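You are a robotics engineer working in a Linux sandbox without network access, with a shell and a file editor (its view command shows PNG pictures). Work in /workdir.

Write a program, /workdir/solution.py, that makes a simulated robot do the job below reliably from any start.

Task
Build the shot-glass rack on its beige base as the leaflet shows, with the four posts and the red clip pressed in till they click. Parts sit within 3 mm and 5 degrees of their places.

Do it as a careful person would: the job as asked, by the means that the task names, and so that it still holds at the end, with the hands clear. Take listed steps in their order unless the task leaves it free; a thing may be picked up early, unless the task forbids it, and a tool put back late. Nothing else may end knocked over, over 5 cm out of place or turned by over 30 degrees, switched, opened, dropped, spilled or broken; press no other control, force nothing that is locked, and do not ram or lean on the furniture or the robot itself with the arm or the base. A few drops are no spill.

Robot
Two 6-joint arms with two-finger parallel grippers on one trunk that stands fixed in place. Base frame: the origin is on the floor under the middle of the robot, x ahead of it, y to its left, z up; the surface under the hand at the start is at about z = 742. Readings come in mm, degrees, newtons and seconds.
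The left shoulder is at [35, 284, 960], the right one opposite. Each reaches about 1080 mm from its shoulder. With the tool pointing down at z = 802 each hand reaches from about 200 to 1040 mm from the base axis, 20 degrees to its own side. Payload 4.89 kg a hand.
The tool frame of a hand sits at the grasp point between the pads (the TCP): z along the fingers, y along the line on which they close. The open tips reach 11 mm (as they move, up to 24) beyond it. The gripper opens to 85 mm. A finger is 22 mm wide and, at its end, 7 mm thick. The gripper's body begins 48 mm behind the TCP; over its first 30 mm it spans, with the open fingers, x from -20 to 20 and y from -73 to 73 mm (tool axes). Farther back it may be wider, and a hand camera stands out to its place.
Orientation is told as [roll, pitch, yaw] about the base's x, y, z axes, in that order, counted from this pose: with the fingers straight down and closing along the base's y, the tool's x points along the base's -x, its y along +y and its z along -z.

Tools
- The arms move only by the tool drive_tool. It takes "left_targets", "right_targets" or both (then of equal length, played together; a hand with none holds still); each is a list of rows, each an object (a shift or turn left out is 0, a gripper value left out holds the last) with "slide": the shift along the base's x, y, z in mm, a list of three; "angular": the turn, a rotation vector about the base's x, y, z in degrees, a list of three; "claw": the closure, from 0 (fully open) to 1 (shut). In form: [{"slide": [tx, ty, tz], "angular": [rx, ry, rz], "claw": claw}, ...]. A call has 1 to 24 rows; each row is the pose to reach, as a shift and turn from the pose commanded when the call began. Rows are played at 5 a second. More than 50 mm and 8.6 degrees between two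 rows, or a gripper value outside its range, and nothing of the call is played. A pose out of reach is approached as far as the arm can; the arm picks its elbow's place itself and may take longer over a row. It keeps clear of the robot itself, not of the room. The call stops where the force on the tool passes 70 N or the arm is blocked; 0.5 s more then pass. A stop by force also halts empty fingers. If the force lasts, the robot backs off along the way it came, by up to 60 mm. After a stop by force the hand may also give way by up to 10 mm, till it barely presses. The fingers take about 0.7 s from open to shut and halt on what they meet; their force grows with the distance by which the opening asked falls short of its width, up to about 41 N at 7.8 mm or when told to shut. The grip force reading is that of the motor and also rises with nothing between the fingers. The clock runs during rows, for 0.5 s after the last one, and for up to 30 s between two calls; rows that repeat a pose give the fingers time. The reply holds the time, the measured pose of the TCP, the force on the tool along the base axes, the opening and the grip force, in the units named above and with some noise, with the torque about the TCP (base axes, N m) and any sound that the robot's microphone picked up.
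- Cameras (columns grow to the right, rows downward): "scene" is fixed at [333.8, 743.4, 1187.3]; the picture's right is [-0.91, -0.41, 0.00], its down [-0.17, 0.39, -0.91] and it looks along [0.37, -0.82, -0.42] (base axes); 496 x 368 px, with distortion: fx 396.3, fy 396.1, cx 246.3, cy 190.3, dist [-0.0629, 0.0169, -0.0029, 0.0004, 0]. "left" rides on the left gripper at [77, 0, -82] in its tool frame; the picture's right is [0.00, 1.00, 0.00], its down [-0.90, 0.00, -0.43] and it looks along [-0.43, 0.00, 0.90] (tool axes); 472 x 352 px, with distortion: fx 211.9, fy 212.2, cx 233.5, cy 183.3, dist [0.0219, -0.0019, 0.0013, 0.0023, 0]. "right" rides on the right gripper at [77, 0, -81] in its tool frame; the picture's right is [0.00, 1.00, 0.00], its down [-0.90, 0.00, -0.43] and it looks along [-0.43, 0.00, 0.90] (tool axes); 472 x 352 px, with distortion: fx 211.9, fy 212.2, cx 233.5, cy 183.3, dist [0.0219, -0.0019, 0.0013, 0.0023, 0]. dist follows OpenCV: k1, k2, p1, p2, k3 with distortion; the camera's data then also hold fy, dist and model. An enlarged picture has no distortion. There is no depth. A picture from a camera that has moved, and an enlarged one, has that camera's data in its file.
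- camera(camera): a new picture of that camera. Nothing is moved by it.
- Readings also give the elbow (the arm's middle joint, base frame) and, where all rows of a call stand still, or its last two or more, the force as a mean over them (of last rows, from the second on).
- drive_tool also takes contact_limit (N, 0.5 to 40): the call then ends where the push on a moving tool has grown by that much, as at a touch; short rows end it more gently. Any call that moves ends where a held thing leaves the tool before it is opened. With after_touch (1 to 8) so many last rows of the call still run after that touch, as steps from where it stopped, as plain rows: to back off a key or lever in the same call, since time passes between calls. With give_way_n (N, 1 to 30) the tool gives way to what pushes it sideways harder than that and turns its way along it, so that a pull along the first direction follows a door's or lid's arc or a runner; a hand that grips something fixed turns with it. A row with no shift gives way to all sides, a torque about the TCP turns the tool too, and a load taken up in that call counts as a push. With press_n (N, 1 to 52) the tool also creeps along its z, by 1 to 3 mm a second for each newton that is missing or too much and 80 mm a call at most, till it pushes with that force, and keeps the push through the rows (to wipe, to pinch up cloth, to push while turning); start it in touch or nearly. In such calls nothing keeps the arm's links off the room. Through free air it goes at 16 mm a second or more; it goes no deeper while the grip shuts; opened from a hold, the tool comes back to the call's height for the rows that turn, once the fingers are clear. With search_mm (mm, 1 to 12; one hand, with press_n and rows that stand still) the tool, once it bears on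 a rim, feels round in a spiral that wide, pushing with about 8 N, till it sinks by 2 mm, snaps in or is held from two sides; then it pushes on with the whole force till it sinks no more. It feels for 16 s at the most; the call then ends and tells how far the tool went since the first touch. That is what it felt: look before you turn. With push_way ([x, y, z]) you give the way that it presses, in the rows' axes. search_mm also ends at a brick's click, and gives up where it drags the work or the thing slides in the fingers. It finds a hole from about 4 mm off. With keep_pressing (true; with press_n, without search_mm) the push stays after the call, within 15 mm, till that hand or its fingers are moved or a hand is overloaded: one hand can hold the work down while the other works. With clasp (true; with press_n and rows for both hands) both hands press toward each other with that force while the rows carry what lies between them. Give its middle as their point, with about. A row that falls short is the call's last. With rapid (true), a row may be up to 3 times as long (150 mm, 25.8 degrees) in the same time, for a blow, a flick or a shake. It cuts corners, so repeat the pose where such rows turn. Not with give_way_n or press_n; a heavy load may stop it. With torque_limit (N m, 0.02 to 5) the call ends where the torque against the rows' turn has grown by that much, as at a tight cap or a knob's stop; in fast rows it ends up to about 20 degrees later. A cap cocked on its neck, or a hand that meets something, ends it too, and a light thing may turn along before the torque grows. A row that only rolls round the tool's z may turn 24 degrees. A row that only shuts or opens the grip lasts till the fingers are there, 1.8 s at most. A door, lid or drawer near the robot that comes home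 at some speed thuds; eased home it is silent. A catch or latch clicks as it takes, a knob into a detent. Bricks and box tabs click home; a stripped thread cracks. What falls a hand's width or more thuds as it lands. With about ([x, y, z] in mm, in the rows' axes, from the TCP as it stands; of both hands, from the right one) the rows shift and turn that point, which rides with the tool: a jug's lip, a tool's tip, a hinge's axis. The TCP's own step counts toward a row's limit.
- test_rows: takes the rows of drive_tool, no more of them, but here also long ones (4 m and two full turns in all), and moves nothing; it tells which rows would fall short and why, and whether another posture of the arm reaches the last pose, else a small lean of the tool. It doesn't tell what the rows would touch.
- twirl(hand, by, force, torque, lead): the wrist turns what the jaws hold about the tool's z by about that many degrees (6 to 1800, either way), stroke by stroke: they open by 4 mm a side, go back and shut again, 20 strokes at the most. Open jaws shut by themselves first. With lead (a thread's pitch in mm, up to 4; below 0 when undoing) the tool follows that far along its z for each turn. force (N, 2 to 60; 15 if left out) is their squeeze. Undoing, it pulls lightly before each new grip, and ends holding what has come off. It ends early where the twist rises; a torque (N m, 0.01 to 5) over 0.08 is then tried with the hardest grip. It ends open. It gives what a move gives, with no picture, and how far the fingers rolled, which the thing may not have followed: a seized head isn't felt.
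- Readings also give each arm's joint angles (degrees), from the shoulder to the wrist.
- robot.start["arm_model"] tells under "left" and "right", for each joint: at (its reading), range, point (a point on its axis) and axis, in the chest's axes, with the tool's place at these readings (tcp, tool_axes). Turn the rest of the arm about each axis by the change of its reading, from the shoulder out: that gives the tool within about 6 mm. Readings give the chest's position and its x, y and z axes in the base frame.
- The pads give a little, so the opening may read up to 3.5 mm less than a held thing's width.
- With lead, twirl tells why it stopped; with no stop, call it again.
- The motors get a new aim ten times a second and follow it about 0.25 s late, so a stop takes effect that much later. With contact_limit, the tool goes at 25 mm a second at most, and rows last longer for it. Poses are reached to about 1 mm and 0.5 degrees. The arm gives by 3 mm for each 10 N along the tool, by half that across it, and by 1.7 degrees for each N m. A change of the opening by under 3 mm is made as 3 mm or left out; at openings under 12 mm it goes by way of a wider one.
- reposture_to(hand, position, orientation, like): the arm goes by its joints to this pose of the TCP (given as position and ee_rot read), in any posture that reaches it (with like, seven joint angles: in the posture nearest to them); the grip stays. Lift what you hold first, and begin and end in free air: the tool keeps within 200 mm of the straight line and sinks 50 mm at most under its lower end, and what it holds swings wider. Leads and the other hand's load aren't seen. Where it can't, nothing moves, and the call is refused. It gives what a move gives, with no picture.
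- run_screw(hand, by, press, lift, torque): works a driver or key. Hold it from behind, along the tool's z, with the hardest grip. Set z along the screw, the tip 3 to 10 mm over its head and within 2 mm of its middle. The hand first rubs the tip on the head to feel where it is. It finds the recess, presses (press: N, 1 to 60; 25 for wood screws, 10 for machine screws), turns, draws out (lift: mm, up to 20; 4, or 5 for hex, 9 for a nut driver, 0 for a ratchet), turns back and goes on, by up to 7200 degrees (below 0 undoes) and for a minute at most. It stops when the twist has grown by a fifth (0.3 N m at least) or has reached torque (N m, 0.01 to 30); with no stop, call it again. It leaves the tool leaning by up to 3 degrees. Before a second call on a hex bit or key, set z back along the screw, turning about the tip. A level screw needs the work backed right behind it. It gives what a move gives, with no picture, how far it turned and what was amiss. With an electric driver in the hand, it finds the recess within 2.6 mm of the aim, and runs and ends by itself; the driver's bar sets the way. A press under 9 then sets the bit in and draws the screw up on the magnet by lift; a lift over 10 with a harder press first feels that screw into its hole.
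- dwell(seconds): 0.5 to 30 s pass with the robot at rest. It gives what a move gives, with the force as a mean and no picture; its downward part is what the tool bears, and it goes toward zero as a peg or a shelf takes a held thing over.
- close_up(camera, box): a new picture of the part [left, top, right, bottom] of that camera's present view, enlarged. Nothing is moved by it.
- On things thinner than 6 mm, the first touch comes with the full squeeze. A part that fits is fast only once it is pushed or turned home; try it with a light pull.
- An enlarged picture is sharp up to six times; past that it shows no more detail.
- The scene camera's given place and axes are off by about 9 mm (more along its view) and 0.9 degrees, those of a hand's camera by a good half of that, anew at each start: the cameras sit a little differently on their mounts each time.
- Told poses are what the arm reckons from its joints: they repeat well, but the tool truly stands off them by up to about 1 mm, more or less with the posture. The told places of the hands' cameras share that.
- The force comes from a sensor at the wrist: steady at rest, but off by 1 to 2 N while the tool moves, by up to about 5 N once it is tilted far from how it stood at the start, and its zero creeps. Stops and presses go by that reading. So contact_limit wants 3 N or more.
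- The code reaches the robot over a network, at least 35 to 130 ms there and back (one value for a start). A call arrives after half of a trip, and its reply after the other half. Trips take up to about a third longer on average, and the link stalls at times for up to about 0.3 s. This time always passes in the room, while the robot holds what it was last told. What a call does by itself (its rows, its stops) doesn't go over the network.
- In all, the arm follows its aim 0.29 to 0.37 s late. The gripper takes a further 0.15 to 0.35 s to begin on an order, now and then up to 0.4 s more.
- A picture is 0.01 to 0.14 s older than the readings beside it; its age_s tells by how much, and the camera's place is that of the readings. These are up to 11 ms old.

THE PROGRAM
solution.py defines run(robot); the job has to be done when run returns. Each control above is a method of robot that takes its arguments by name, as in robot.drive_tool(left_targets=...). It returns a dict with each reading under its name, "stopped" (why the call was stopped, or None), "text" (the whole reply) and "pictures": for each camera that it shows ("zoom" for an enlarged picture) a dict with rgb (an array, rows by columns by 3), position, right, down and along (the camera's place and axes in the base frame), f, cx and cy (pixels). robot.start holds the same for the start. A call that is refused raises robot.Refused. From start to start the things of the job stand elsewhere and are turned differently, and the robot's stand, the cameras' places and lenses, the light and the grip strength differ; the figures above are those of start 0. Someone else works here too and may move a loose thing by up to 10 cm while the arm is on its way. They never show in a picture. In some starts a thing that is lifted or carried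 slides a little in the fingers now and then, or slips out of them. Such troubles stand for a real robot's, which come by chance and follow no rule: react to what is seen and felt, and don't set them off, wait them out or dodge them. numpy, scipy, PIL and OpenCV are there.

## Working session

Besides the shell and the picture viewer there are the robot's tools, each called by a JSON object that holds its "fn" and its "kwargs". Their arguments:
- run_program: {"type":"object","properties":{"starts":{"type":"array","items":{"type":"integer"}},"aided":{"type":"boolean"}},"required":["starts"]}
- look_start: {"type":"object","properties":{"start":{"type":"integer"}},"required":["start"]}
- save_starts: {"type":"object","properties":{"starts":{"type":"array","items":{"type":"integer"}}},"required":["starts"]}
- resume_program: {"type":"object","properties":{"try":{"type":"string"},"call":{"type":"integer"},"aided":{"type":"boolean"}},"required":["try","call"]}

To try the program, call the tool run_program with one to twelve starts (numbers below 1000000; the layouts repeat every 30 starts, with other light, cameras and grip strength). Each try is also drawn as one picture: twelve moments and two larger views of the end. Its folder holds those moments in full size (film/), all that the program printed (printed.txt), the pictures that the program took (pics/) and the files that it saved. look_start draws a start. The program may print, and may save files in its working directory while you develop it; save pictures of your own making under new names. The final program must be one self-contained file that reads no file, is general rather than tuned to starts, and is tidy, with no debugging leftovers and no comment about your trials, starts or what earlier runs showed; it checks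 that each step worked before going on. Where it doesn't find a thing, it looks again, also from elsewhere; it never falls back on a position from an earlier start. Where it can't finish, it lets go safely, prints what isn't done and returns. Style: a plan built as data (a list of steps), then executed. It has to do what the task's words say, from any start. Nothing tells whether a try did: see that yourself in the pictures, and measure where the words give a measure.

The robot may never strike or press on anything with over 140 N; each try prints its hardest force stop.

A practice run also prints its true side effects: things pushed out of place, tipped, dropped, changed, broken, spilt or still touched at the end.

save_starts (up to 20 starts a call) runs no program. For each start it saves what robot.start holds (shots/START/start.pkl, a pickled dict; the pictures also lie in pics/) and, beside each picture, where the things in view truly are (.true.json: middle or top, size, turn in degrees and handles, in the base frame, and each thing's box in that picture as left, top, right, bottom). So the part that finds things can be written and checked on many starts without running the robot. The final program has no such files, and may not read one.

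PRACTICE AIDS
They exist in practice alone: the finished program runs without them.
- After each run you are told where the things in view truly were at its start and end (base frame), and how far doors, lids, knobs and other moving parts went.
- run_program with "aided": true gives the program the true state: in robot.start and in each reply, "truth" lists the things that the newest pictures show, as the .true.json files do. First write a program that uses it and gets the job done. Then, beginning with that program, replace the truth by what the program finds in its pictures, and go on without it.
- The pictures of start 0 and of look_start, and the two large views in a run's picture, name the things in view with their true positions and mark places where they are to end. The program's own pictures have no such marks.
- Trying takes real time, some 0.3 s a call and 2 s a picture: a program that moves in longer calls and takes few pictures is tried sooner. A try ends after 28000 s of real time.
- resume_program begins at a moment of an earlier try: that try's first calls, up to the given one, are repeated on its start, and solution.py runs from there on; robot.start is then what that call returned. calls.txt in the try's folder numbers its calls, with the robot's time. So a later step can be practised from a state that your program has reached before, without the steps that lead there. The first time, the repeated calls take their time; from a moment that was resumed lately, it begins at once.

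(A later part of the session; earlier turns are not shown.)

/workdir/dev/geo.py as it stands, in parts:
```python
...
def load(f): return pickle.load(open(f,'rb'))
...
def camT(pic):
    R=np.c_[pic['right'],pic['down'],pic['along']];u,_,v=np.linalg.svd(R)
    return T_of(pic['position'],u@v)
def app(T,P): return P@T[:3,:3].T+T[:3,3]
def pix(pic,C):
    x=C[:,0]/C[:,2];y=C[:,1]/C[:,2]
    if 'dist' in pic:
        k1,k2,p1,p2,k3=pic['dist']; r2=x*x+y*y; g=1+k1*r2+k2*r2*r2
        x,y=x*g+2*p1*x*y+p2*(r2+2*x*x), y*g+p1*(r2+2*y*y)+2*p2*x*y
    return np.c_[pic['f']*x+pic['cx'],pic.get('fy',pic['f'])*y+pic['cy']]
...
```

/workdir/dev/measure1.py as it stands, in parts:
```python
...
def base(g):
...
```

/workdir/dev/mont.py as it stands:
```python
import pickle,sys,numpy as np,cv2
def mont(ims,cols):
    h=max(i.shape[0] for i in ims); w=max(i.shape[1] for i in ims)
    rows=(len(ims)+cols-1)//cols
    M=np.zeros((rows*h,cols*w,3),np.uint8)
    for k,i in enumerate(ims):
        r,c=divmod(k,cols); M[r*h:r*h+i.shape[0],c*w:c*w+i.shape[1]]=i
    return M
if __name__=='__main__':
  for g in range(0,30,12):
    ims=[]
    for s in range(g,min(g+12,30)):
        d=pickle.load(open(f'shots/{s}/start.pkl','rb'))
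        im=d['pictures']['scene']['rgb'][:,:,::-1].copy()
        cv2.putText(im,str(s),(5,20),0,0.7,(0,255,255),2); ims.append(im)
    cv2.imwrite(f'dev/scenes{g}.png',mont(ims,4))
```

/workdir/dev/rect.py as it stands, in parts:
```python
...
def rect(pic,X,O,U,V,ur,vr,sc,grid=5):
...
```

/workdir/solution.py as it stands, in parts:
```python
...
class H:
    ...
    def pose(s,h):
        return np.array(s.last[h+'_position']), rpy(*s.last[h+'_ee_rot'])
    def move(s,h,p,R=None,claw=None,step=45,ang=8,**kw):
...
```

View /workdir/dev/v.png

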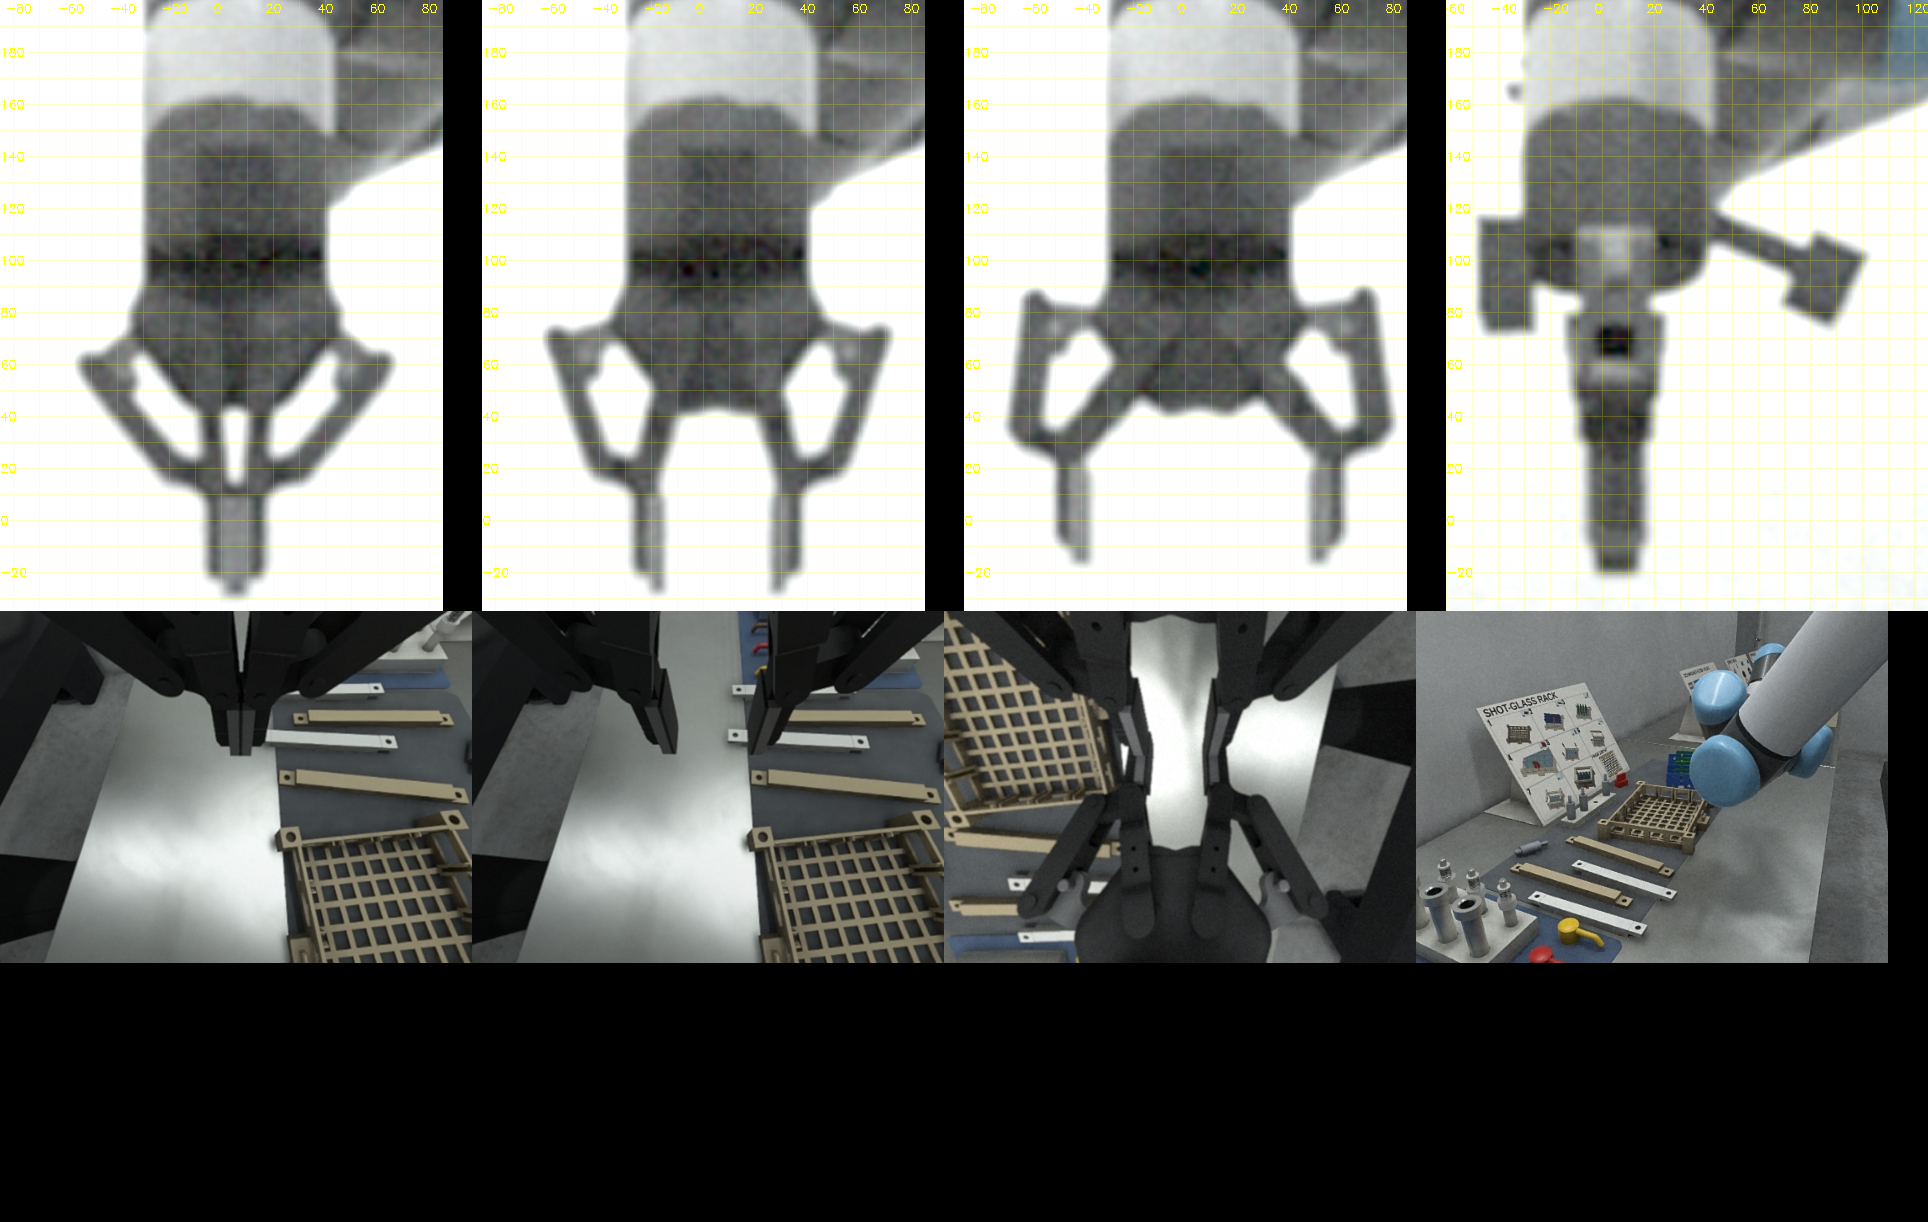

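```bash
cd /workdir
cat > dev/m5.py <<'E'
import sys; sys.path.insert(0,'dev')
from rect import *
X,B=pickle.load(open('dev/cal0.pkl','rb'));L=lambda n:load(f'runs/005_start0/{n}.pkl')
Z=np.array([0,0,1.]);Y=np.array([0,1.,0]);Xx=np.array([1.,0,0])
# plane sweep between two leaflet views
a=load('runs/004_start0/leaf.pkl');b=L('leaf');c=L('b3')
best=[]
for tilt in np.arange(14,36,1.):
  V=np.array([np.sin(np.radians(tilt)),0,np.cos(np.radians(tilt))])
  for x0 in np.arange(870,940,2.):
    uu,vv=np.meshgrid(np.arange(-30,70,2.),np.arange(70,260,2.));P=np.array([x0,0,741])+uu.reshape(-1,1)*Y+vv.reshape(-1,1)*V;S=[]
    for p in(a,b):
        q=pix(p,app(np.linalg.inv(camT(p)@X),P)).astype(np.float32).reshape(*uu.shape,2);S.append(cv2.remap(p['rgb'][...,1].copy(),q[...,0],q[...,1],1).ravel())
    best.append((np.corrcoef(*S)[0,1],tilt,x0))
best.sort();print(best[-4:]);_,tilt,x0=best[-1];V=np.array([np.sin(np.radians(tilt)),0,np.cos(np.radians(tilt))])
i1=rect(b,X,[x0,0,741],-Y,V,(-130,330),(-20,340),1.9,20)
i2=rect(L('b3z'),X,[847,9,759],-Y,Xx,(-120,120),(-40,40),3.5,10)
i3=rect(load('runs/004_start0/base.pkl'),X,[847,9,759],-Y,Xx,(-120,120),(-40,40),3.5,10)
cv2.imwrite('dev/v.png',mont([i1,mont([i2,i3],1)],2))
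for s in(1,2,3):
  d=load(f'runs/006_start{s}/survey.pkl')
  for hand in('left','right'):
    pics=[o[2] for o in d['out'] if o[1]==hand];im=np.concatenate([p['rgb'].reshape(-1,3) for p in pics[:4]]).astype(float);im=im[(im.min(1)>40)&(im.max(1)<245)]
    w=np.median(np.log(im/im[:,1:2]),0);o=f'{s} {hand} wb {w[[0,2]].round(2)} '
    for n in('long rail','short rail','corner post','long divider','short divider'):
        C=[]
        for t in d['truth']:
            if t['name']!=n: continue
            P=np.array([t['centre']]);P[0,2]+={'corner post':0,'long divider':0,'short divider':0}.get(n,8)
            for p in pics:
                T=camT(p);r=P[0]-T[:3,3];c=app(np.linalg.inv(T),P);q=pix(p,c)[0].round().astype(int)
                if c[0,2]>0 and 0<q[0]<470 and 0<q[1]<220: C.append(p['rgb'][q[1],q[0]])
        if C: C=np.array(C)+1.;o+=f"| {n} {np.median(C,0).astype(int)} {(np.median(np.log(C/C[:,1:2]),0)-w)[[0,2]].round(2)}"
    print(o)
E
python3 dev/m5.py
```

```text
[(np.float64(0.9887342185371469), np.float64(32.0), np.float64(892.0)), (np.float64(0.9890891867175073), np.float64(29.0), np.float64(904.0)), (np.float64(0.9897166298352044), np.float64(30.0), np.float64(900.0)), (np.float64(0.9897270858742081), np.float64(31.0), np.float64(896.0))]
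1 left wb [ 0.11 -0.09] | long rail [192 160 125] [ 0.08 -0.16]| short rail [233 209 192] [-0.    0.01]| corner post [138 127 122] [-0.03  0.05]| long divider [34 49 83] [-0.48  0.62]| short divider [58 68 50] [-0.31 -0.24]
1 right wb [ 0.   -0.03] | long rail [184 170 140] [ 0.08 -0.16]| short rail [223 221 216] [0.01 0.01]| corner post [128 131 133] [-0.02  0.05]| long divider [43 59 83] [-0.28  0.42]| short divider [57 73 60] [-0.38 -0.29]
2 left wb [ 0.04 -0.05] | long rail [172 154 125] [ 0.08 -0.15]| short rail [184 178 171] [-0.01  0.01]| corner post [104 103 104] [-0.03  0.04]| long divider [40 55 87] [-0.31  0.51]| short divider [32 67 37] [-0.8  -0.54]
2 right wb [ 0.01 -0.04] | long rail [197 182 145] [ 0.07 -0.18]| short rail [242 242 232] [-0.01  0.  ]| corner post [131 133 135] [-0.02  0.06]| long divider [44 61 88] [-0.3   0.43]| short divider [63 84 63] [-0.32 -0.26]
3 left wb [ 0.06 -0.07] | long rail [221 192 156] [ 0.08 -0.16]| short rail [256 252 237] [-0.04  0.01]| corner post [135 130 127] [-0.02  0.05]| long divider [ 75  86 122] [-0.2   0.42]| short divider [58 87 56] [-0.46 -0.37]
3 right wb [ 0.03 -0.05] | long rail [187 170 138] [ 0.07 -0.15]| short rail [229 223 214] [0.   0.02]| corner post [117 118 118] [-0.02  0.05]| long divider [55 66 96] [-0.23  0.45]| short divider [69 78 66] [-0.17 -0.14]
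```

View /workdir/dev/v.png

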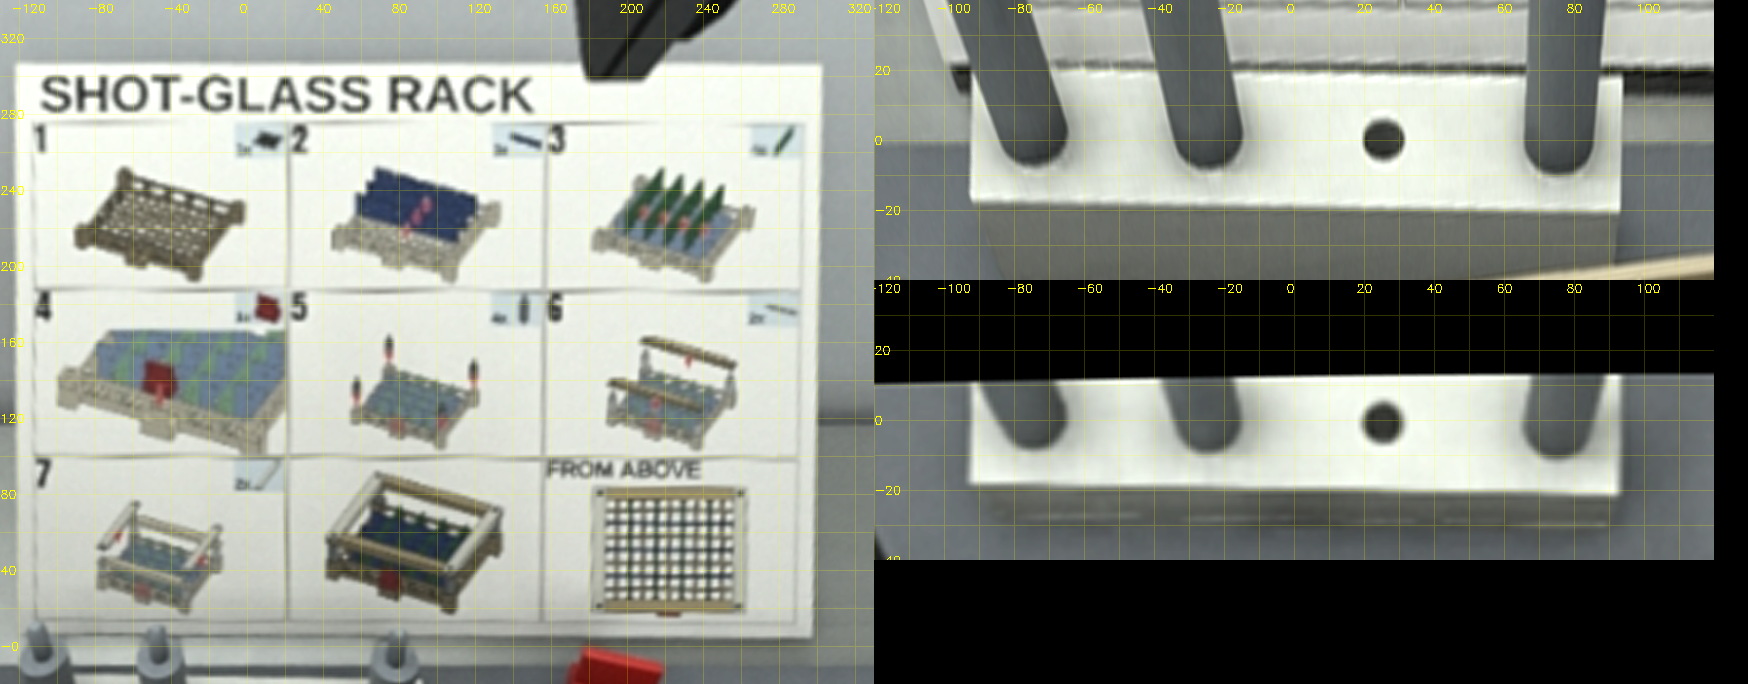

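```bash
cd /workdir
mkdir -p src; cat > src/a_geometry.py <<'E'
"""Builds the shot-glass rack in the leaflet's order: dividers, clip, posts, rails.

Parts are found by fitting their known edges to the hand cameras' pictures. The cameras are
first calibrated on the rack's base. A part that lies on its side is passed to the other hand
to get it upright. Poses are 4 x 4 matrices; units are mm, degrees and newtons.
"""
import functools
import itertools
from collections import namedtuple

import cv2
import numpy as np
from numpy.linalg import inv, norm
from scipy.optimize import least_squares
from scipy.spatial.transform import Rotation


class Trouble(Exception):
    """A step did not work out."""


# ---------------------------------------------------------------- rigid motions

def pose(xyz=(0, 0, 0), rpy=(0, 0, 0)):
    T = np.eye(4)
    T[:3, :3] = Rotation.from_euler("xyz", rpy, degrees=True).as_matrix()
    T[:3, 3] = xyz
    return T


def turn(roll=0, pitch=0, yaw=0):
    return pose(rpy=(roll, pitch, yaw))


def from_vector(v):
    """The pose for a shift and a rotation vector."""
    T = np.eye(4)
    T[:3, :3] = Rotation.from_rotvec(v[3:], degrees=True).as_matrix()
    T[:3, 3] = v[:3]
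    return T


def difference(T, T0):
    """The shift and rotation vector that lead from T0 to T."""
    rotation = Rotation.from_matrix(T[:3, :3] @ T0[:3, :3].T)
    return np.r_[T[:3, 3] - T0[:3, 3], rotation.as_rotvec(degrees=True)]


def apply(T, points):
    return np.asarray(points, float) @ T[:3, :3].T + T[:3, 3]


def raised(T, height):
    return pose((0, 0, height)) @ T


def unit(v):
    return v / np.maximum(norm(v, axis=-1, keepdims=True), 1e-9)


def wrap(degrees):
    return (degrees + 180) % 360 - 180


E
cat > src/b_shapes.py <<'E'
# ---------------------------------------------------------------- shapes

# A mark is a sample of an edge: point, tangent, normal of its face (0: any) and the side on
# which that face lies (1: left of the tangent, -1: right of it, 0: not used).

def line(a, b, count, normal=(0, 0, 0), side=0):
    a, b = np.array(a, float), np.array(b, float)
    return [np.r_[a + (b - a) * t, unit(b - a), normal, side]
            for t in (np.arange(count) + 0.5) / count]


def rectangle(centre, size, counts, side=1):
    """The rim of a level face (side 1) or of a hole in one (side -1)."""
    marks = []
    for k, (out_x, out_y) in enumerate([(0, -1), (1, 0), (0, 1), (-1, 0)]):
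        middle = np.add(centre, (out_x * size[0] / 2, out_y * size[1] / 2, 0))
        half = 0.42 * size[k % 2] * np.array([-out_y, out_x, 0])
        marks += line(middle - half, middle + half, counts[k % 2], (0, 0, 1), side)
    return marks


def ring(centre, radius, count, normal=(0, 0, 1), side=-1):
    angles = np.arange(count) * 2 * np.pi / count
    return [np.r_[np.add(centre, (radius * c, radius * s, 0)), -s, c, 0, normal, side]
            for c, s in zip(np.cos(angles), np.sin(angles))]


def box(x, y, z):
    return np.sort([x, y, z], axis=1).T.astype(float)


def box_edges(corners, count):
    marks = []
    for axis, i, j in itertools.product(range(3), (0, 1), (0, 1)):
        ends = np.zeros((2, 3))
        ends[:, axis] = corners[:, axis] + (1.5, -1.5)
        ends[:, axis - 1], ends[:, axis - 2] = corners[i, axis - 1], corners[j, axis - 2]
        marks += line(ends[0], ends[1], count)
    return marks


class Shape:
    """A solid made of boxes and of rods (radius, z0, z1) about its z axis."""

    def __init__(self, boxes=(), rods=(), marks=(), spots=(), colour="grey", axis=0):
        self.boxes = np.reshape(boxes, (-1, 2, 3))
        self.rods = rods
        self.marks = np.reshape(marks, (-1, 10))
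        self.spots = np.reshape(spots, (-1, 3))
        self.colour = colour
        self.axis = axis
        round_bounds = [box((-r, r), (-r, r), (z0, z1)) for r, z0, z1 in rods]
        self.bounds = np.reshape([*self.boxes, *round_bounds], (-1, 2, 3))
        self.low, self.high = self.bounds.min((0, 1)), self.bounds.max((0, 1))
        self.middle = (self.low + self.high) / 2
        self.radius = norm(self.high - self.middle)

    def marks_from(self, eye):
        """The marks, with the outlines that the rods show to this eye."""
        marks = [self.marks]
        for r, z0, z1 in self.rods:
            spread = np.arccos(min(1, r / max(np.hypot(eye[0], eye[1]), 1e-9)))
            for angle in np.arctan2(eye[1], eye[0]) + np.array([spread, -spread]):
                x, y = r * np.cos(angle), r * np.sin(angle)
                marks.append(line((x, y, z0 + 1), (x, y, z1 - 1), int((z1 - z0) / 3)))
        return np.vstack(marks)

    def hides(self, points, eye, grow=-0.15):
        """Which of the points the solid hides from the eye, all in its own frame."""
        rays = eye - points
        rays[np.abs(rays) < 1e-6] = 1e-6
        a = (self.boxes[:, :1] - grow - points) / rays
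        b = (self.boxes[:, 1:] + grow - points) / rays
        enter, leave = np.minimum(a, b).max(2), np.maximum(a, b).min(2)
        hidden = (np.maximum(enter, 0) < np.minimum(leave, 1)).any(0)
        for r, z0, z1 in self.rods:
            level = (rays[:, :2] ** 2).sum(1)
            nearest = -(points[:, :2] * rays[:, :2]).sum(1) / level
            square = nearest ** 2 - ((points[:, :2] ** 2).sum(1) - (r + grow) ** 2) / level
            half = np.sqrt(np.maximum(square, 0))
            a, b = (np.array([[z0 - grow], [z1 + grow]]) - points[:, 2]) / rays[:, 2]
            enter = np.maximum(nearest - half, np.minimum(a, b))
            leave = np.minimum(nearest + half, np.maximum(a, b))
            hidden |= np.maximum(enter, 0) < np.minimum(leave, 1)
        return hidden

    def distance(self, points):
        """From each point to the solid; below zero inside it."""
        def outside(excess):
            return norm(np.maximum(excess, 0), axis=-1) + np.minimum(excess.max(-1), 0)

        found = list(outside(np.maximum(self.boxes[:, :1] - points, points - self.boxes[:, 1:])))
        for r, z0, z1 in self.rods:
            height = np.maximum(z0 - points[:, 2], points[:, 2] - z1)
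            found.append(outside(np.c_[norm(points[:, :2], axis=1) - r, height]))
        return np.min(found, axis=0)

    @functools.cached_property
    def skin(self):
        """Points that cover the surface."""
        points = []
        for low, high in self.bounds:
            counts = np.clip(np.ceil((high - low) / 7), 1, 4 + (high - low) // 25).astype(int) + 1
            grid = np.array(list(itertools.product(*map(np.linspace, low, high, counts))))
            points.append(grid[((grid == low) | (grid == high)).any(1)])
        return np.vstack(points)


CORNERS = [(x, y) for x in (-117, 117) for y in (-95, 95)]


def base_shape():
    boxes = [box((-20, 20), (-112, -90), (0, 20)), box((-11, 11), (-104.5, -99.5), (20, 33)),
             box((-108, 108), (-86, 86), (0, 6))]
    marks = rectangle((0, -101, 20), (40, 22), (10, 5))
    del marks[15:25]
    spots = [(x, -108, 20) for x in (-14, 0, 14)]
    for x, y in CORNERS:
        boxes.append(box((x - 11, x + 11), (y - 11, y + 11), (0, 42)))
        marks += rectangle((x, y, 42), (22, 22), (4, 4)) + ring((x, y, 42), 5.65, 12)
        spots += [(x + dx, y + dy, 42) for dx in (-7, 7) for dy in (-7, 7)]
    for s in (-1, 1):
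        boxes += [box((108 * s, 112 * s), (-84, 84), (0, 42)),
                  box((-106, 106), (86 * s, 90 * s), (0, 42))]
        spots += [(110 * s, t, 42) for t in (-66, -22, 22, 66)]
        spots += [(t, 88 * s, 42) for t in (-88, -44, 0, 44, 88)]
    marks += rectangle((0, 0, 42), (224, 180), (24, 20))
    marks += rectangle((0, 0, 42), (216, 172), (14, 12), -1)
    for x, y in itertools.product(range(-77, 78, 22), range(-55, 56, 22)):
        marks += rectangle((x, y, 6), (16, 16), (1, 1), -1)
    return Shape(boxes, marks=marks, spots=spots, colour="beige")


def divider_shape(length, top_notches, colour):
    end = length / 2
    stops = [-end - 1.5, *top_notches, end + 1.5]
    marks = []
    for a, b in zip(stops, stops[1:]):
        marks += rectangle(((a + b) / 2, 0, 50), (b - a - 9, 4), (int((b - a) / 7), 0))
    for s in (-1, 1):
        marks += line((end * s, -1.2, 47), (end * s, 1.2, 47), 5, (0, 0, 1), s)
        face = (0, s, 0)
        marks += line((-end, 2 * s, 0), (end, 2 * s, 0), 11, face)
        marks += line((-end, 2 * s, 50), (end, 2 * s, 50), 11, face)
        for x in (-end, end):
            marks += line((x, 2 * s, 5), (x, 2 * s, 45), 8, face)
    spots = [(x, 0, 49) for x in np.linspace(8 - end, end - 8, 13)]
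    return Shape([box((-end, end), (-2, 2), (0, 47)), box((3 - end, end - 3), (-2, 2), (47, 50))],
                 marks=marks, spots=spots, colour=colour)


def rail_shape(length, lug_top, colour):
    hole = length / 2 - 11
    boxes = [box((11 - hole, hole - 11), (-11, 11), (0, 16))]
    side = 1 if colour == "beige" else 0
    marks = rectangle((0, 0, 16), (length - 44, 22), (24, 6 * side), side)
    for s in (-1, 1):
        boxes.append(box((s * hole - 11, s * hole + 11), (-11, 11), (lug_top - 8, lug_top)))
        marks += rectangle((s * hole, 0, lug_top), (22, 22), (4, 0), side)
        marks += line((s * length / 2, -9, lug_top), (s * length / 2, 9, lug_top), 6,
                      (0, 0, 1), s * side)
        marks += ring((s * hole, 0, lug_top), 4.55, 14, side=-side)
    spots = [(x, 0, 16) for x in np.linspace(20 - hole, hole - 20, 9)]
    return Shape(boxes, marks=marks, spots=spots, colour=colour)


def post_shape():
    marks = []
    for z, radius, count in [(0, 3.2, 10), (12, 10, 24), (52, 10, 24), (71, 2.2, 10)]:
        marks += ring((0, 0, z), radius, count, (0, 0, 0), 0)
    return Shape(rods=[(5.5, 2.5, 12), (10, 12, 52), (4, 52, 69), (2.2, 0, 2.5), (2.2, 69, 71)],
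                 marks=marks, spots=[(0, 0, z) for z in (20, 32, 44)], axis=2)


def clip_shape():
    block, fin = box((-18, 18), (-10, 10), (0, 15)), box((-17.7, 17.7), (-3, 3), (15, 37))
    spots = [(x, 0, z) for x in (-12, 0, 12) for z in (7, 20, 31)]
    return Shape([block, fin], marks=box_edges(block, 6) + box_edges(fin, 5), spots=spots,
                 colour="red")


def post_holder_shape():
    marks = rectangle((0, 0, 18.5), (186, 38), (16, 8), 0)
    return Shape([box((-93, 93), (-19, 19), (0, 18.5))], marks=marks,
                 spots=[(x, 0, 18.5) for x in (-50, 0, 50)])


def leaflet_shape():
    marks = []
    for y in (0, 8, 95, 182, 269, 297):
        marks += line((-200, y, 0), (200, y, 0), 16)
    for x in (-210, -201, -67, 67, 201, 210):
        marks += line((x, 8, 0), (x, 269, 0), 8)
    return Shape([box((-210, 210), (0, 297), (-60, 0))], marks=marks,
                 spots=[(x, 4, 0) for x in (-150, 0, 150)])


def fingertip(gap):
    """How far the fingertips reach beyond the TCP at this opening."""
    return -33 + np.sqrt(57 ** 2 - (gap / 2 - 5.4) ** 2)


@functools.cache
def gripper_shape(gap):
    tip, half = fingertip(gap), gap / 2
    boxes = [box((-20, 20), (-42, 42), (-90, -46)), box((-38, 38), (-38, 38), (-200, -88)),
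             box((-55, -33), (-25, 25), (-122, -75)), box((66, 100), (-22, 22), (-116, -84)),
             box((-60, 60), (-60, 60), (-300, -190))]
    for s in (-1, 1):
        boxes += [box((-11, 11), (s * half, s * (half + 7)), (tip - 6, tip)),
                  box((-11, 11), (s * half, s * (half + 11.5)), (tip - 38, tip - 6)),
                  box((-14, 14), (s * half, s * (half + 32)), (tip - 54, tip - 38)),
                  box((-19, 19), (s * 5, s * (half * 0.55 + 50)), (-48, tip - 54)),
                  box((-19, 19), (s * 5, s * (half * 0.25 + 63)), (-76 - half * 0.4, -48))]
    return Shape(boxes)


# The ways in which a thing can rest: its pose over the table, the turn after which it looks
# the same again, and the step in which turns are searched.
Rest = namedtuple("Rest", "pose period step")
Kind = namedtuple("Kind", "shape rests count")
LEVEL = Rest(pose(), 180, 2)
IN_HOLDER = Rest(pose((0, 0, 5)), 180, 2)
KINDS = {
    "base": Kind(base_shape(), [Rest(pose(), 360, 2)], 1),
    "long divider": Kind(divider_shape(215, (-66, -22, 22, 66), "blue"), [IN_HOLDER], 3),
    "short divider": Kind(divider_shape(171, (), "green"), [IN_HOLDER], 4),
    "long rail": Kind(rail_shape(256, 8, "beige"), [LEVEL], 2),
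    "short rail": Kind(rail_shape(212, 16, "grey"), [LEVEL], 2),
    "clip": Kind(clip_shape(), [Rest(pose(), 180, 10),
                                Rest(pose((0, 18, 10), (90, 0, 0)), 360, 10),
                                Rest(pose((0, 17, 14.1), (107.7, 0, 0)), 360, 10)], 1),
    "post holder": Kind(post_holder_shape(), [LEVEL], 1),
    "post": Kind(post_shape(), [Rest(pose((0, 0, 6.5)), 1, 1),
                                Rest(pose((0, 35.5, 10), (90, 0, 0)), 360, 6)], 4),
    "leaflet": Kind(leaflet_shape(), [Rest(pose((0, 0, 4), (60, 0, 0)), 360, 2)], 1),
}


E
cat > src/c_vision.py <<'E'
# ---------------------------------------------------------------- vision

# Chroma is log(red / green), log(blue / green), against the camera's own grey.
CHROMA = {"beige": (0.08, -0.16), "blue": (-0.6, 0.65), "green": (-0.65, -0.45),
          "red": (1.2, 0.0), "grey": (0, 0)}
# The mix of red, green and blue in which a lit face of each colour stands out.
STANDS_OUT = {"beige": (1.1, 0, -1), "blue": (-0.7, -0.3, 1.05), "green": (-0.5, 1.05, -0.5),
              "red": (1, -0.5, -0.5), "grey": (1, 1, 1)}

# How far a fit may move a thing: shift (mm) and turn (degrees) along and about x, y, z.
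FREE = np.array([10, 10, 10, 2, 2, 3])
ON_TABLE = np.array([10, 10, 0.05, 0.02, 0.02, 6])
IN_JAWS = np.array([6, 0.3, 3, 0.3, 4, 0.4])

Thing = namedtuple("Thing", "kind pose quality")


def likeness(rgb, colour):
    """From 0 to 1, how well these white-balanced pixels match the colour."""
    logs = np.log(np.maximum(rgb, 0) + 4)
    chroma = logs[..., ::2] - logs[..., 1:2]
    wanted = np.array(CHROMA[colour], np.float32)
    if colour == "grey":
        return np.exp(-(chroma ** 2).sum(-1) / 0.16 ** 2)
    strength = chroma @ wanted / (wanted @ wanted)
    aside = norm(chroma - strength[..., None] * wanted, axis=-1)
    allowed = 0.08 + 0.4 * norm(chroma, axis=-1)
    return np.clip(strength * 2 - 0.3, 0, 1) * np.exp(-(aside / allowed) ** 2)


def told_pose(picture):
    axes = np.c_[picture["right"], picture["down"], picture["along"]]
    T = pose(picture["position"])
    T[:3, :3] = Rotation.from_matrix(axes).as_matrix()
    return T


def white_of(picture):
    pixels = picture["rgb"].reshape(-1, 3).astype(np.float32)
    pixels = pixels[(pixels.min(1) > 40) & (pixels.max(1) < 245)]
    return np.median(pixels / pixels[:, 1:2], axis=0)


class View:
    """A hand camera's picture, free of distortion, with the camera's place."""

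    def __init__(self, picture, arm):
        self.arm = arm
        self.told = told_pose(picture)
        self.tool = self.told @ inv(arm.mount)
        self.gripper = gripper_shape(round(arm.gap))
        self.f = picture["f"]
        self.K = np.array([[self.f, 0, picture["cx"]], [0, picture.get("fy", self.f), picture["cy"]],
                           [0, 0, 1]])
        image = picture["rgb"].astype(np.float32) / arm.white
        self.size = image.shape[1::-1]
        if "dist" in picture:
            maps = cv2.initUndistortRectifyMap(self.K, np.array(picture["dist"], float), None,
                                               self.K, self.size, cv2.CV_32FC1)
            image = cv2.remap(image, *maps, cv2.INTER_CUBIC, borderMode=cv2.BORDER_REPLICATE)
        self.image = cv2.GaussianBlur(image, (0, 0), 0.7)
        slope = norm(np.diff(self.image[::3], axis=1), axis=2)
        self.grain = max(0.5, float(np.percentile(slope, 35)))

    @property
    def camera(self):
        return self.told @ self.arm.mount_error

    @property
    def eye(self):
        return self.camera[:3, 3]

    def project(self, points):
        """Pixels and depths of these points."""
        local = apply(inv(self.camera), points)
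        return (local @ self.K.T)[:, :2] / np.maximum(local[:, 2:], 1e-3), local[:, 2]

    def sees(self, points, others=()):
        """Which points are in the picture, and not behind the fingers or the other things."""
        pixels, depth = self.project(points)
        seen = (depth > 20) & (pixels > 3).all(1) & (pixels < np.array(self.size) - 4).all(1)
        screens = [(self.gripper, self.tool)] + [(KINDS[t.kind].shape, t.pose) for t in others]
        for shape, T in screens:
            back = inv(T)
            seen[seen] = ~shape.hides(apply(back, points[seen]), apply(back, self.eye), 0.5)
        return seen

    def sample(self, pixels):
        pixels = pixels.astype(np.float32)
        return cv2.remap(self.image, pixels[..., 0], pixels[..., 1], cv2.INTER_CUBIC,
                         borderMode=cv2.BORDER_REPLICATE)

    @functools.cached_property
    def free(self):
        """1 where the picture shows the room, 0 where it shows the gripper."""
        columns, rows = np.meshgrid(*(np.arange(2, n, 4) for n in self.size))
        rays = np.c_[columns.ravel(), rows.ravel(), np.ones(rows.size)] @ inv(self.K).T
        free = self.sees(apply(self.camera, 200 * rays)).reshape(rows.shape)
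        return cv2.resize(cv2.erode(free.astype(np.float32), None), self.size)


def match_edges(view, shape, T, window, others):
    """Looks for each visible mark's edge within window mm of where the pose T puts it.

    Gives the points, the directions in which they were sought, the offsets found (nan: none),
    the size of a pixel there, and which of the marks run along the shape's axis.
    """
    eye = apply(inv(T), view.eye)
    marks = shape.marks_from(eye)
    sight = unit(eye - marks[:, :3])
    facing = (marks[:, 6:9] * sight).sum(1) > 0.3 * norm(marks[:, 6:9], axis=1) - 1e-6
    facing &= np.abs((marks[:, 3:6] * sight).sum(1)) < 0.93
    marks = marks[facing & ~shape.hides(marks[:, :3], eye)]
    marks = marks[view.sees(apply(T, marks[:, :3]), others)]
    if not len(marks):
        return None
    points = apply(T, marks[:, :3])
    pixels, depth = view.project(points)
    along = unit(view.project(apply(T, marks[:, :3] + 0.1 * marks[:, 3:6]))[0] - pixels)
    across = along[:, ::-1] * (1, -1)
    pixel_size = depth / view.f
    reach = np.maximum(window / pixel_size, 1.5)
    steps = np.arange(-np.ceil(reach.max()) - 1, np.ceil(reach.max()) + 1.1, 0.5)
    strip = pixels[:, None] + steps[:, None] * across[:, None]
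    profile = sum(view.sample(strip + k * along[:, None]) for k in (-1.2, 0, 1.2)) / 3
    change = profile[:, 2:] - profile[:, :-2]
    slope, steps = norm(change, axis=2), steps[1:-1]
    rising = change @ np.array(STANDS_OUT[shape.colour], np.float32) * marks[:, 9:]
    peak = (slope >= np.roll(slope, 1, 1)) & (slope > np.roll(slope, -1, 1))
    peak &= (np.abs(steps) <= reach[:, None]) & (slope > 1.5 * view.grain + 1) & (rising >= 0)
    peak[:, [0, -1]] = False
    merit = peak * np.sqrt(slope) * np.exp(-(steps / reach[:, None]) ** 2)
    best = np.clip(merit.argmax(1), 1, len(steps) - 2)
    a, b, c = (slope[np.arange(len(best)), best + k] for k in (-1, 0, 1))
    offset = steps[best] + 0.25 * (a - c) / np.minimum(a - 2 * b + c, -1e-6)
    offset = np.where(peak.any(1), offset * pixel_size, np.nan)
    local = apply(inv(view.camera), points)
    way = np.c_[across, -(across * local[:, :2]).sum(1) / depth] @ view.camera[:3, :3].T
    return points, way, offset, pixel_size, np.abs(marks[:, 3 + shape.axis]) > 0.99


def fit(kind, views, T, freedom=ON_TABLE, others=(), axes=np.eye(3), windows=(3, 2, 1.2, 0.8, 0.8)):
    """Moves a thing from pose T until its edges meet those in the views.

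    The quality is the share of marks that found their edge, along the shape's axis or across
    it, whichever is less, lowered where the colour is wrong.
    """
    shape = KINDS[kind].shape
    frame = pose(apply(T, shape.middle))
    frame[:3, :3] = axes
    start, v = inv(frame) @ T, np.zeros(6)
    for window in (*windows, None):
        matches = [match_edges(view, shape, T, window or windows[-1], others) for view in views]
        matches = [m for m in matches if m]
        if not matches:
            return Thing(kind, T, 0)
        points, way, offset, pixel_size, lengthwise = map(np.concatenate, zip(*matches))
        if window is None:
            break
        found = ~np.isnan(offset)
        arms = apply(inv(frame), points[found]) - v[:3]
        way, offset = way[found] @ axes, offset[found]
        jacobian = np.c_[way, np.radians(np.cross(arms, way))]
        noise = 0.15 + 0.3 * pixel_size[found]
        step = np.zeros(6)
        for scale in (1, 0.5, 0.25):
            miss = offset - jacobian @ step
            weight = 0.2 / noise ** 2 / (1 + (miss / np.maximum(noise, window * scale)) ** 2) ** 2
            step = np.linalg.solve(jacobian.T @ (jacobian * weight[:, None]) + np.diag(freedom ** -2.),
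                                   jacobian.T @ (weight * offset) - v / freedom ** 2)
        v += step
        T = frame @ from_vector(v) @ start
    good = np.abs(np.nan_to_num(offset, nan=9)) < 0.3 + 0.4 * pixel_size
    share = min(good[group].sum() / (group.sum() + 1) for group in (lengthwise, ~lengthwise))
    return Thing(kind, T, share * colour_share(shape, views, T, others))


def colour_share(shape, views, T, others):
    spots, values = apply(T, shape.spots), []
    for view in views:
        pixels = view.project(spots[view.sees(spots, others)])[0]
        if len(pixels):
            values.extend(likeness(view.sample(pixels[None])[0], shape.colour))
    return min(1, np.mean(values) / 0.5) if values else 1


@functools.cache
def template(kind, rest):
    """The marks and spots of a resting thing that show from above, over the table's frame."""
    shape, T = KINDS[kind].shape, KINDS[kind].rests[rest].pose
    marks = shape.marks_from(apply(inv(T), (0, 0, 1e4)))
    eyes = apply(inv(T), [(x, y, 1e4) for x in (-2e3, 2e3) for y in (-2e3, 2e3)])
    shown = sum(~shape.hides(marks[:, :3], eye, -0.5) for eye in eyes) >= 3
    points, tangents, normals = (marks[:, k:k + 3] @ T[:3, :3].T for k in (0, 3, 6))
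    shown &= (np.abs(tangents[:, 2]) < 0.45) & (normals[:, 2] > norm(normals, axis=1) - 0.1)
    keep = np.random.default_rng(0).permutation(np.flatnonzero(shown))[:140]
    return points[keep] + T[:3, 3], tangents[keep], apply(T, shape.spots)


class TopView:
    """The views merged into maps of the table from above, one for each height."""

    CELL = 2.0
    BORDER = 120

    def __init__(self, views, table, low, high):
        self.views, self.table = views, table
        self.cells = np.ceil((np.array(high) - low) / self.CELL).astype(int)
        self.origin = np.array(low, float)
        self.layers, self.maps = {}, {}

    def layer(self, height):
        """Edge directions (as doubled angles) and colours in the plane at this height."""
        if height not in self.layers:
            size = tuple(self.cells + 2 * self.BORDER)
            corner = self.origin - self.BORDER * self.CELL
            plane = np.array([[self.CELL, 0, corner[0]], [0, self.CELL, corner[1]],
                              [0, 0, self.table + height], [0, 0, 1]])
            x, y = (corner[k] + self.CELL * np.arange(size[k], dtype=np.float32) for k in (0, 1))
            total, weights = 0, 1e-6
            for view in self.views:
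                drop = view.eye[2] - self.table - height
                shrink = min(1, 1.3 * drop / view.f / self.CELL)
                source = np.dstack([view.image, view.free])
                if shrink < 0.9:
                    source = cv2.GaussianBlur(source, (0, 0), 0.5 / shrink)
                warp = view.K @ inv(view.camera)[:3] @ plane
                flat = cv2.warpPerspective(source, warp, size,
                                           flags=cv2.INTER_LINEAR | cv2.WARP_INVERSE_MAP)
                rgb = np.ascontiguousarray(flat[..., :3])
                gx, gy = (cv2.Sobel(rgb, -1, k, 1 - k, scale=1 / 8) for k in (1, 0))
                xx, yy, xy = (cv2.transform(g, np.ones((1, 3))) for g in (gx * gx, gy * gy, gx * gy))
                energy = xx + yy + np.float32((1.5 * view.grain + 3) ** 2)
                slant = ((x - view.eye[0]) ** 2 + (y[:, None] - view.eye[1]) ** 2) / drop ** 2
                weight = (cv2.erode(flat[..., 3], None) * (slant < 1.7) / (1 + slant) ** 3
                          * (drop > 50)).astype(np.float32)
                total = total + weight[..., None] * np.dstack([(yy - xx) / energy, -2 * xy / energy, rgb])
                weights = weights + weight
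            self.layers[height] = total / weights[..., None]
        return self.layers[height]

    def response(self, height, wanted):
        """Where an edge runs at the wanted angle, or where the wanted colour shows."""
        key = (round(height / 4) * 4, wanted)
        if key not in self.maps:
            layer = self.layer(key[0])
            if wanted in CHROMA:
                found = likeness(layer[..., 2:], wanted)
            else:
                angle = np.radians(2 * wanted)
                found = cv2.dilate(layer[..., :2] @ np.float32([np.cos(angle), np.sin(angle)]),
                                   cv2.getStructuringElement(cv2.MORPH_CROSS, (3, 3))) * 0.5 \
                    + 0.5 * layer[..., :2] @ np.float32([np.cos(angle), np.sin(angle)])
            self.maps[key] = found.astype(np.float32)
        return self.maps[key]

    def average(self, points, wanted):
        total = np.zeros(self.cells[::-1], np.float32)
        for point, what in zip(points, wanted):
            column, row = np.round(point[:2] / self.CELL).astype(int) + self.BORDER
            total += self.response(point[2], what)[row:row + len(total), column:column + total.shape[1]]
        return np.maximum(total / len(points), 0)

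    def guesses(self, kind, rest, count, yaws=None):
        """The poses at which the resting thing matches best."""
        shape, resting = KINDS[kind].shape, KINDS[kind].rests[rest]
        points, tangents, spots = template(kind, rest)
        angles = np.degrees(np.arctan2(tangents[:, 1], tangents[:, 0]))
        best, best_yaw = np.zeros((2, *self.cells[::-1]), np.float32)
        for yaw in yaws or range(0, resting.period, resting.step):
            score = self.average(apply(turn(yaw=yaw), points), np.round((angles + yaw) / 15) % 12 * 15)
            score *= self.average(apply(turn(yaw=yaw), spots), itertools.repeat(shape.colour))
            best_yaw[score > best] = yaw
            best = np.maximum(best, score)
        self.maps.clear()
        poses = []
        while len(poses) < count and best.max() > 0.1:
            row, column = np.unravel_index(best.argmax(), best.shape)
            x, y = self.origin + self.CELL * np.array([column, row])
            poses.append(pose((x, y, self.table), (0, 0, best_yaw[row, column])) @ resting.pose)
            cv2.circle(best, (int(column), int(row)), 6, 0, -1)
        return poses


E
cat > dev/build.sh <<'E'
#!/bin/bash
# build.sh [extra files...]  -> solution.py
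cd /workdir; cat src/[a-y]_*.py "$@" > solution.py
E
chmod +x dev/build.sh; dev/build.sh; cat > dev/lib.py <<'E'
import sys,pickle,time,types,glob; sys.path.insert(0,'/workdir/dev')
for f in sorted(glob.glob('/workdir/src/[a-y]_*.py')): exec(compile(open(f).read(),f,'exec'))
from mont import mont
np.set_printoptions(precision=2,suppress=True,linewidth=160)
def load(f): return pickle.load(open(f,'rb'))
def fake_arm(start,hand,gap=85):
    a=types.SimpleNamespace(gap=gap,name=hand,mount_error=np.eye(4));p=start['pictures'][hand]
    tool=pose(start[hand+'_position'],start[hand+'_ee_rot'])@turn(0,180)
    a.mount=inv(tool)@told_pose(p);a.white=white_of(p);return a
def draw(view,things,sc=1.5,others=(),win=.8):
    im=cv2.resize(np.clip(255*(view.image.clip(0)/255)**.8,0,255).astype(np.uint8)[:,:,::-1],None,fx=sc,fy=sc,interpolation=cv2.INTER_CUBIC)
    for t in things:
        m=match_edges(view,KINDS[t.kind].shape,t.pose,win,others)
        if not m: continue
        for p,o,s in zip(view.project(m[0])[0],m[2],m[3]):
            cv2.circle(im,tuple(np.round(((p+.5)*sc-.5)*16).astype(int)),14,(0,255,0) if abs(o)<.3+.4*s else (0,0,255),-1,cv2.LINE_AA,4)
    return im
def yaw_of(T): return np.degrees(np.arctan2(T[1,0],T[0,0]))
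E
cat > dev/t1.py <<'E'
from lib import *
def calibrate(views,B,table):
    seen=[]
    for v in views:
        c=B[:2,3];top=TopView([v],table,c-24,c+24);y=yaw_of(B)
        g=top.guesses('base',0,1,[y+k for k in(-3,-1.5,0,1.5,3)])
        t=fit('base',[v],g[0],FREE,windows=(4,3,2,1.5,1,.8,.8));print('   q',round(t.quality,2),difference(t.pose,B))
        seen.append(inv(v.camera)@t.pose)
    pts=np.array([(x,y,42) for x,y in CORNERS])
    def res(x):
        Bw=from_vector(np.r_[x[6:9],0,0,x[9]])
        return np.r_[np.concatenate([(apply(v.told@from_vector(x[:6])@S,pts)-apply(Bw,pts)).ravel() for v,S in zip(views,seen)])/.5,x[:3]/6,x[3:6]/.6]
    r=least_squares(res,np.r_[np.zeros(6),B[:3,3],yaw_of(B)]);print('  cal',r.x,'rms',np.std(r.fun)*.5)
    views[0].arm.mount_error=from_vector(r.x[:6]);return from_vector(np.r_[r.x[6:9],0,0,r.x[9]])
if __name__=='__main__':
  for s in sys.argv[1:]:
    d=load(glob.glob(f'runs/*_start{s}/survey.pkl')[0]);arms={h:fake_arm(d['start'],h) for h in('left','right')}
    V=[(tag,h,View(p,arms[h])) for tag,h,p,_ in d['out']];sv=[v for t,h,v in V if t=='survey']
    t0=time.time();top=TopView(sv,741,(400,-250),(850,300));g=top.guesses('base',0,2);print(s,[(T[:2,3],yaw_of(T)) for T in g],[(t['centre'],t['yaw']) for t in d['truth'] if 'base' in t['name']],time.time()-t0)
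    for h in arms: B=calibrate([v for t,hh,v in V if t=='cal' and hh==h],g[0],741)
    top=TopView(sv,B[2,3],(400,-560),(960,560));T=[]
    for k,K in KINDS.items():
        t0=time.time();out=[]
        for r in range(len(K.rests)):
            for G in top.guesses(k,r,K.count+3,range(-100,-79,2) if k=='leaflet' else None):
                near=sorted(sv,key=lambda v:norm(v.eye[:2]+(60,0)-G[:2,3]))[:3]
                out.append((fit(k,near,G,windows=(8,6,4,2,1) if k=='leaflet' else (3,2,1.2,.8,.8)),r))
        out.sort(key=lambda o:-o[0].quality);T+=[o[0] for o in out[:K.count]]
        print(k,round(time.time()-t0,1),[(round(float(t.quality),2),r,*[int(round(x)) for x in apply(t.pose,K.shape.middle)[:2]]) for t,r in out[:K.count+3]])
    cv2.imwrite('dev/v.png',mont([draw(v,T,1.6) for v in sv[4:]],2))
E
python3 dev/t1.py 2
```

```text
2 [(array([552., 110.]), np.float64(-8.000000000000025)), (array([570., 108.]), np.float64(-8.000000000000025))] [([554.0, 102.0, 762.0], -8.0)] 1.4884006977081299
   q 0.97 [ 7.15 -0.81  1.08 -0.11 -0.59 -0.53]
   q 0.98 [-0.55  1.16  2.6   0.33 -0.14 -0.64]
   q 0.97 [-4.47 -4.24  1.22  0.44  0.16 -0.52]
  cal [ -3.13   3.22   3.1    0.18  -0.34  -0.33 553.71 105.87 740.57  -8.35] rms 0.1721034921805877
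   q 0.98 [ 0.74 -2.26  3.74  0.59  0.15 -0.15]
   q 0.99 [ 4.98 -4.84  2.31  0.21 -0.56 -0.15]
   q 0.99 [ 2.45 -7.29  3.46 -0.25 -0.37 -0.12]
  cal [  0.71  -1.31   2.58   0.51  -0.17   0.   552.94 104.93 741.2   -8.19] rms 0.1347027149246234
base 2.7 [(0.86, 0, 553, 102), (0.42, 0, 574, 99), (0.41, 0, 550, 86), (0.18, 0, 537, 105)]
long divider 0.8 [(0.93, 0, 584, -229), (0.71, 0, 580, -59), (0.64, 0, 581, -127), (0.31, 0, 566, -127), (0.19, 0, 620, -126), (0.18, 0, 623, -228)]
short divider 0.5 [(0.86, 0, 582, -161), (0.77, 0, 585, -263), (0.74, 0, 583, -195), (0.67, 0, 580, -93), (0.4, 0, 573, -263), (0.38, 0, 606, -262), (0.17, 0, 571, -195)]
long rail 0.8 [(0.7, 0, 587, 420), (0.6, 0, 543, 320), (0.16, 0, 609, 421), (0.15, 0, 558, 320), (0.07, 0, 561, 420)]
short rail 0.6 [(0.66, 0, 604, 374), (0.52, 0, 681, 470), (0.36, 0, 590, 374), (0.32, 0, 620, 374), (0.3, 0, 667, 470)]
clip 1.8 [(0.54, 2, 792, -159), (0.34, 2, 785, -150), (0.32, 1, 780, -164), (0.31, 2, 781, -163)]
post holder 0.3 [(0.65, 0, 742, 176), (0.39, 0, 742, 189), (0.27, 0, 693, 476), (0.27, 0, 742, 161)]Traceback (most recent call last):
  File "/workdir/dev/t1.py", line 25, in <module>
    for G in top.guesses(k,r,K.count+3,range(-100,-79,2) if k=='leaflet' else None):
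             ~~~~~~~~~~~^^^^^^^^^^^^^^^^^^^^^^^^^^^^^^^^^^^^^^^^^^^^^^^^^^^^^^^^^^^
  File "/workdir/src/c_vision.py", line 267, in guesses
    points, tangents, spots = template(kind, rest)
                              ~~~~~~~~^^^^^^^^^^^^
  File "/workdir/src/c_vision.py", line 191, in template
    marks = shape.marks_from(apply(inv(T), (0, 0, 1e4)))
  File "/workdir/src/b_shapes.py", line 66, in marks_from
    return np.vstack(marks)
           ~~~~~~~~~^^^^^^^
    return _nx.concatenate(arrs, 0, dtype=dtype, casting=casting)
           ~~~~~~~~~~~~~~~^^^^^^^^^^^^^^^^^^^^^^^^^^^^^^^^^^^^^^^
ValueError: all the input array dimensions except for the concatenation axis must match exactly, but along dimension 1, the array at index 0 has size 10 and the array at index 7 has size 0
```

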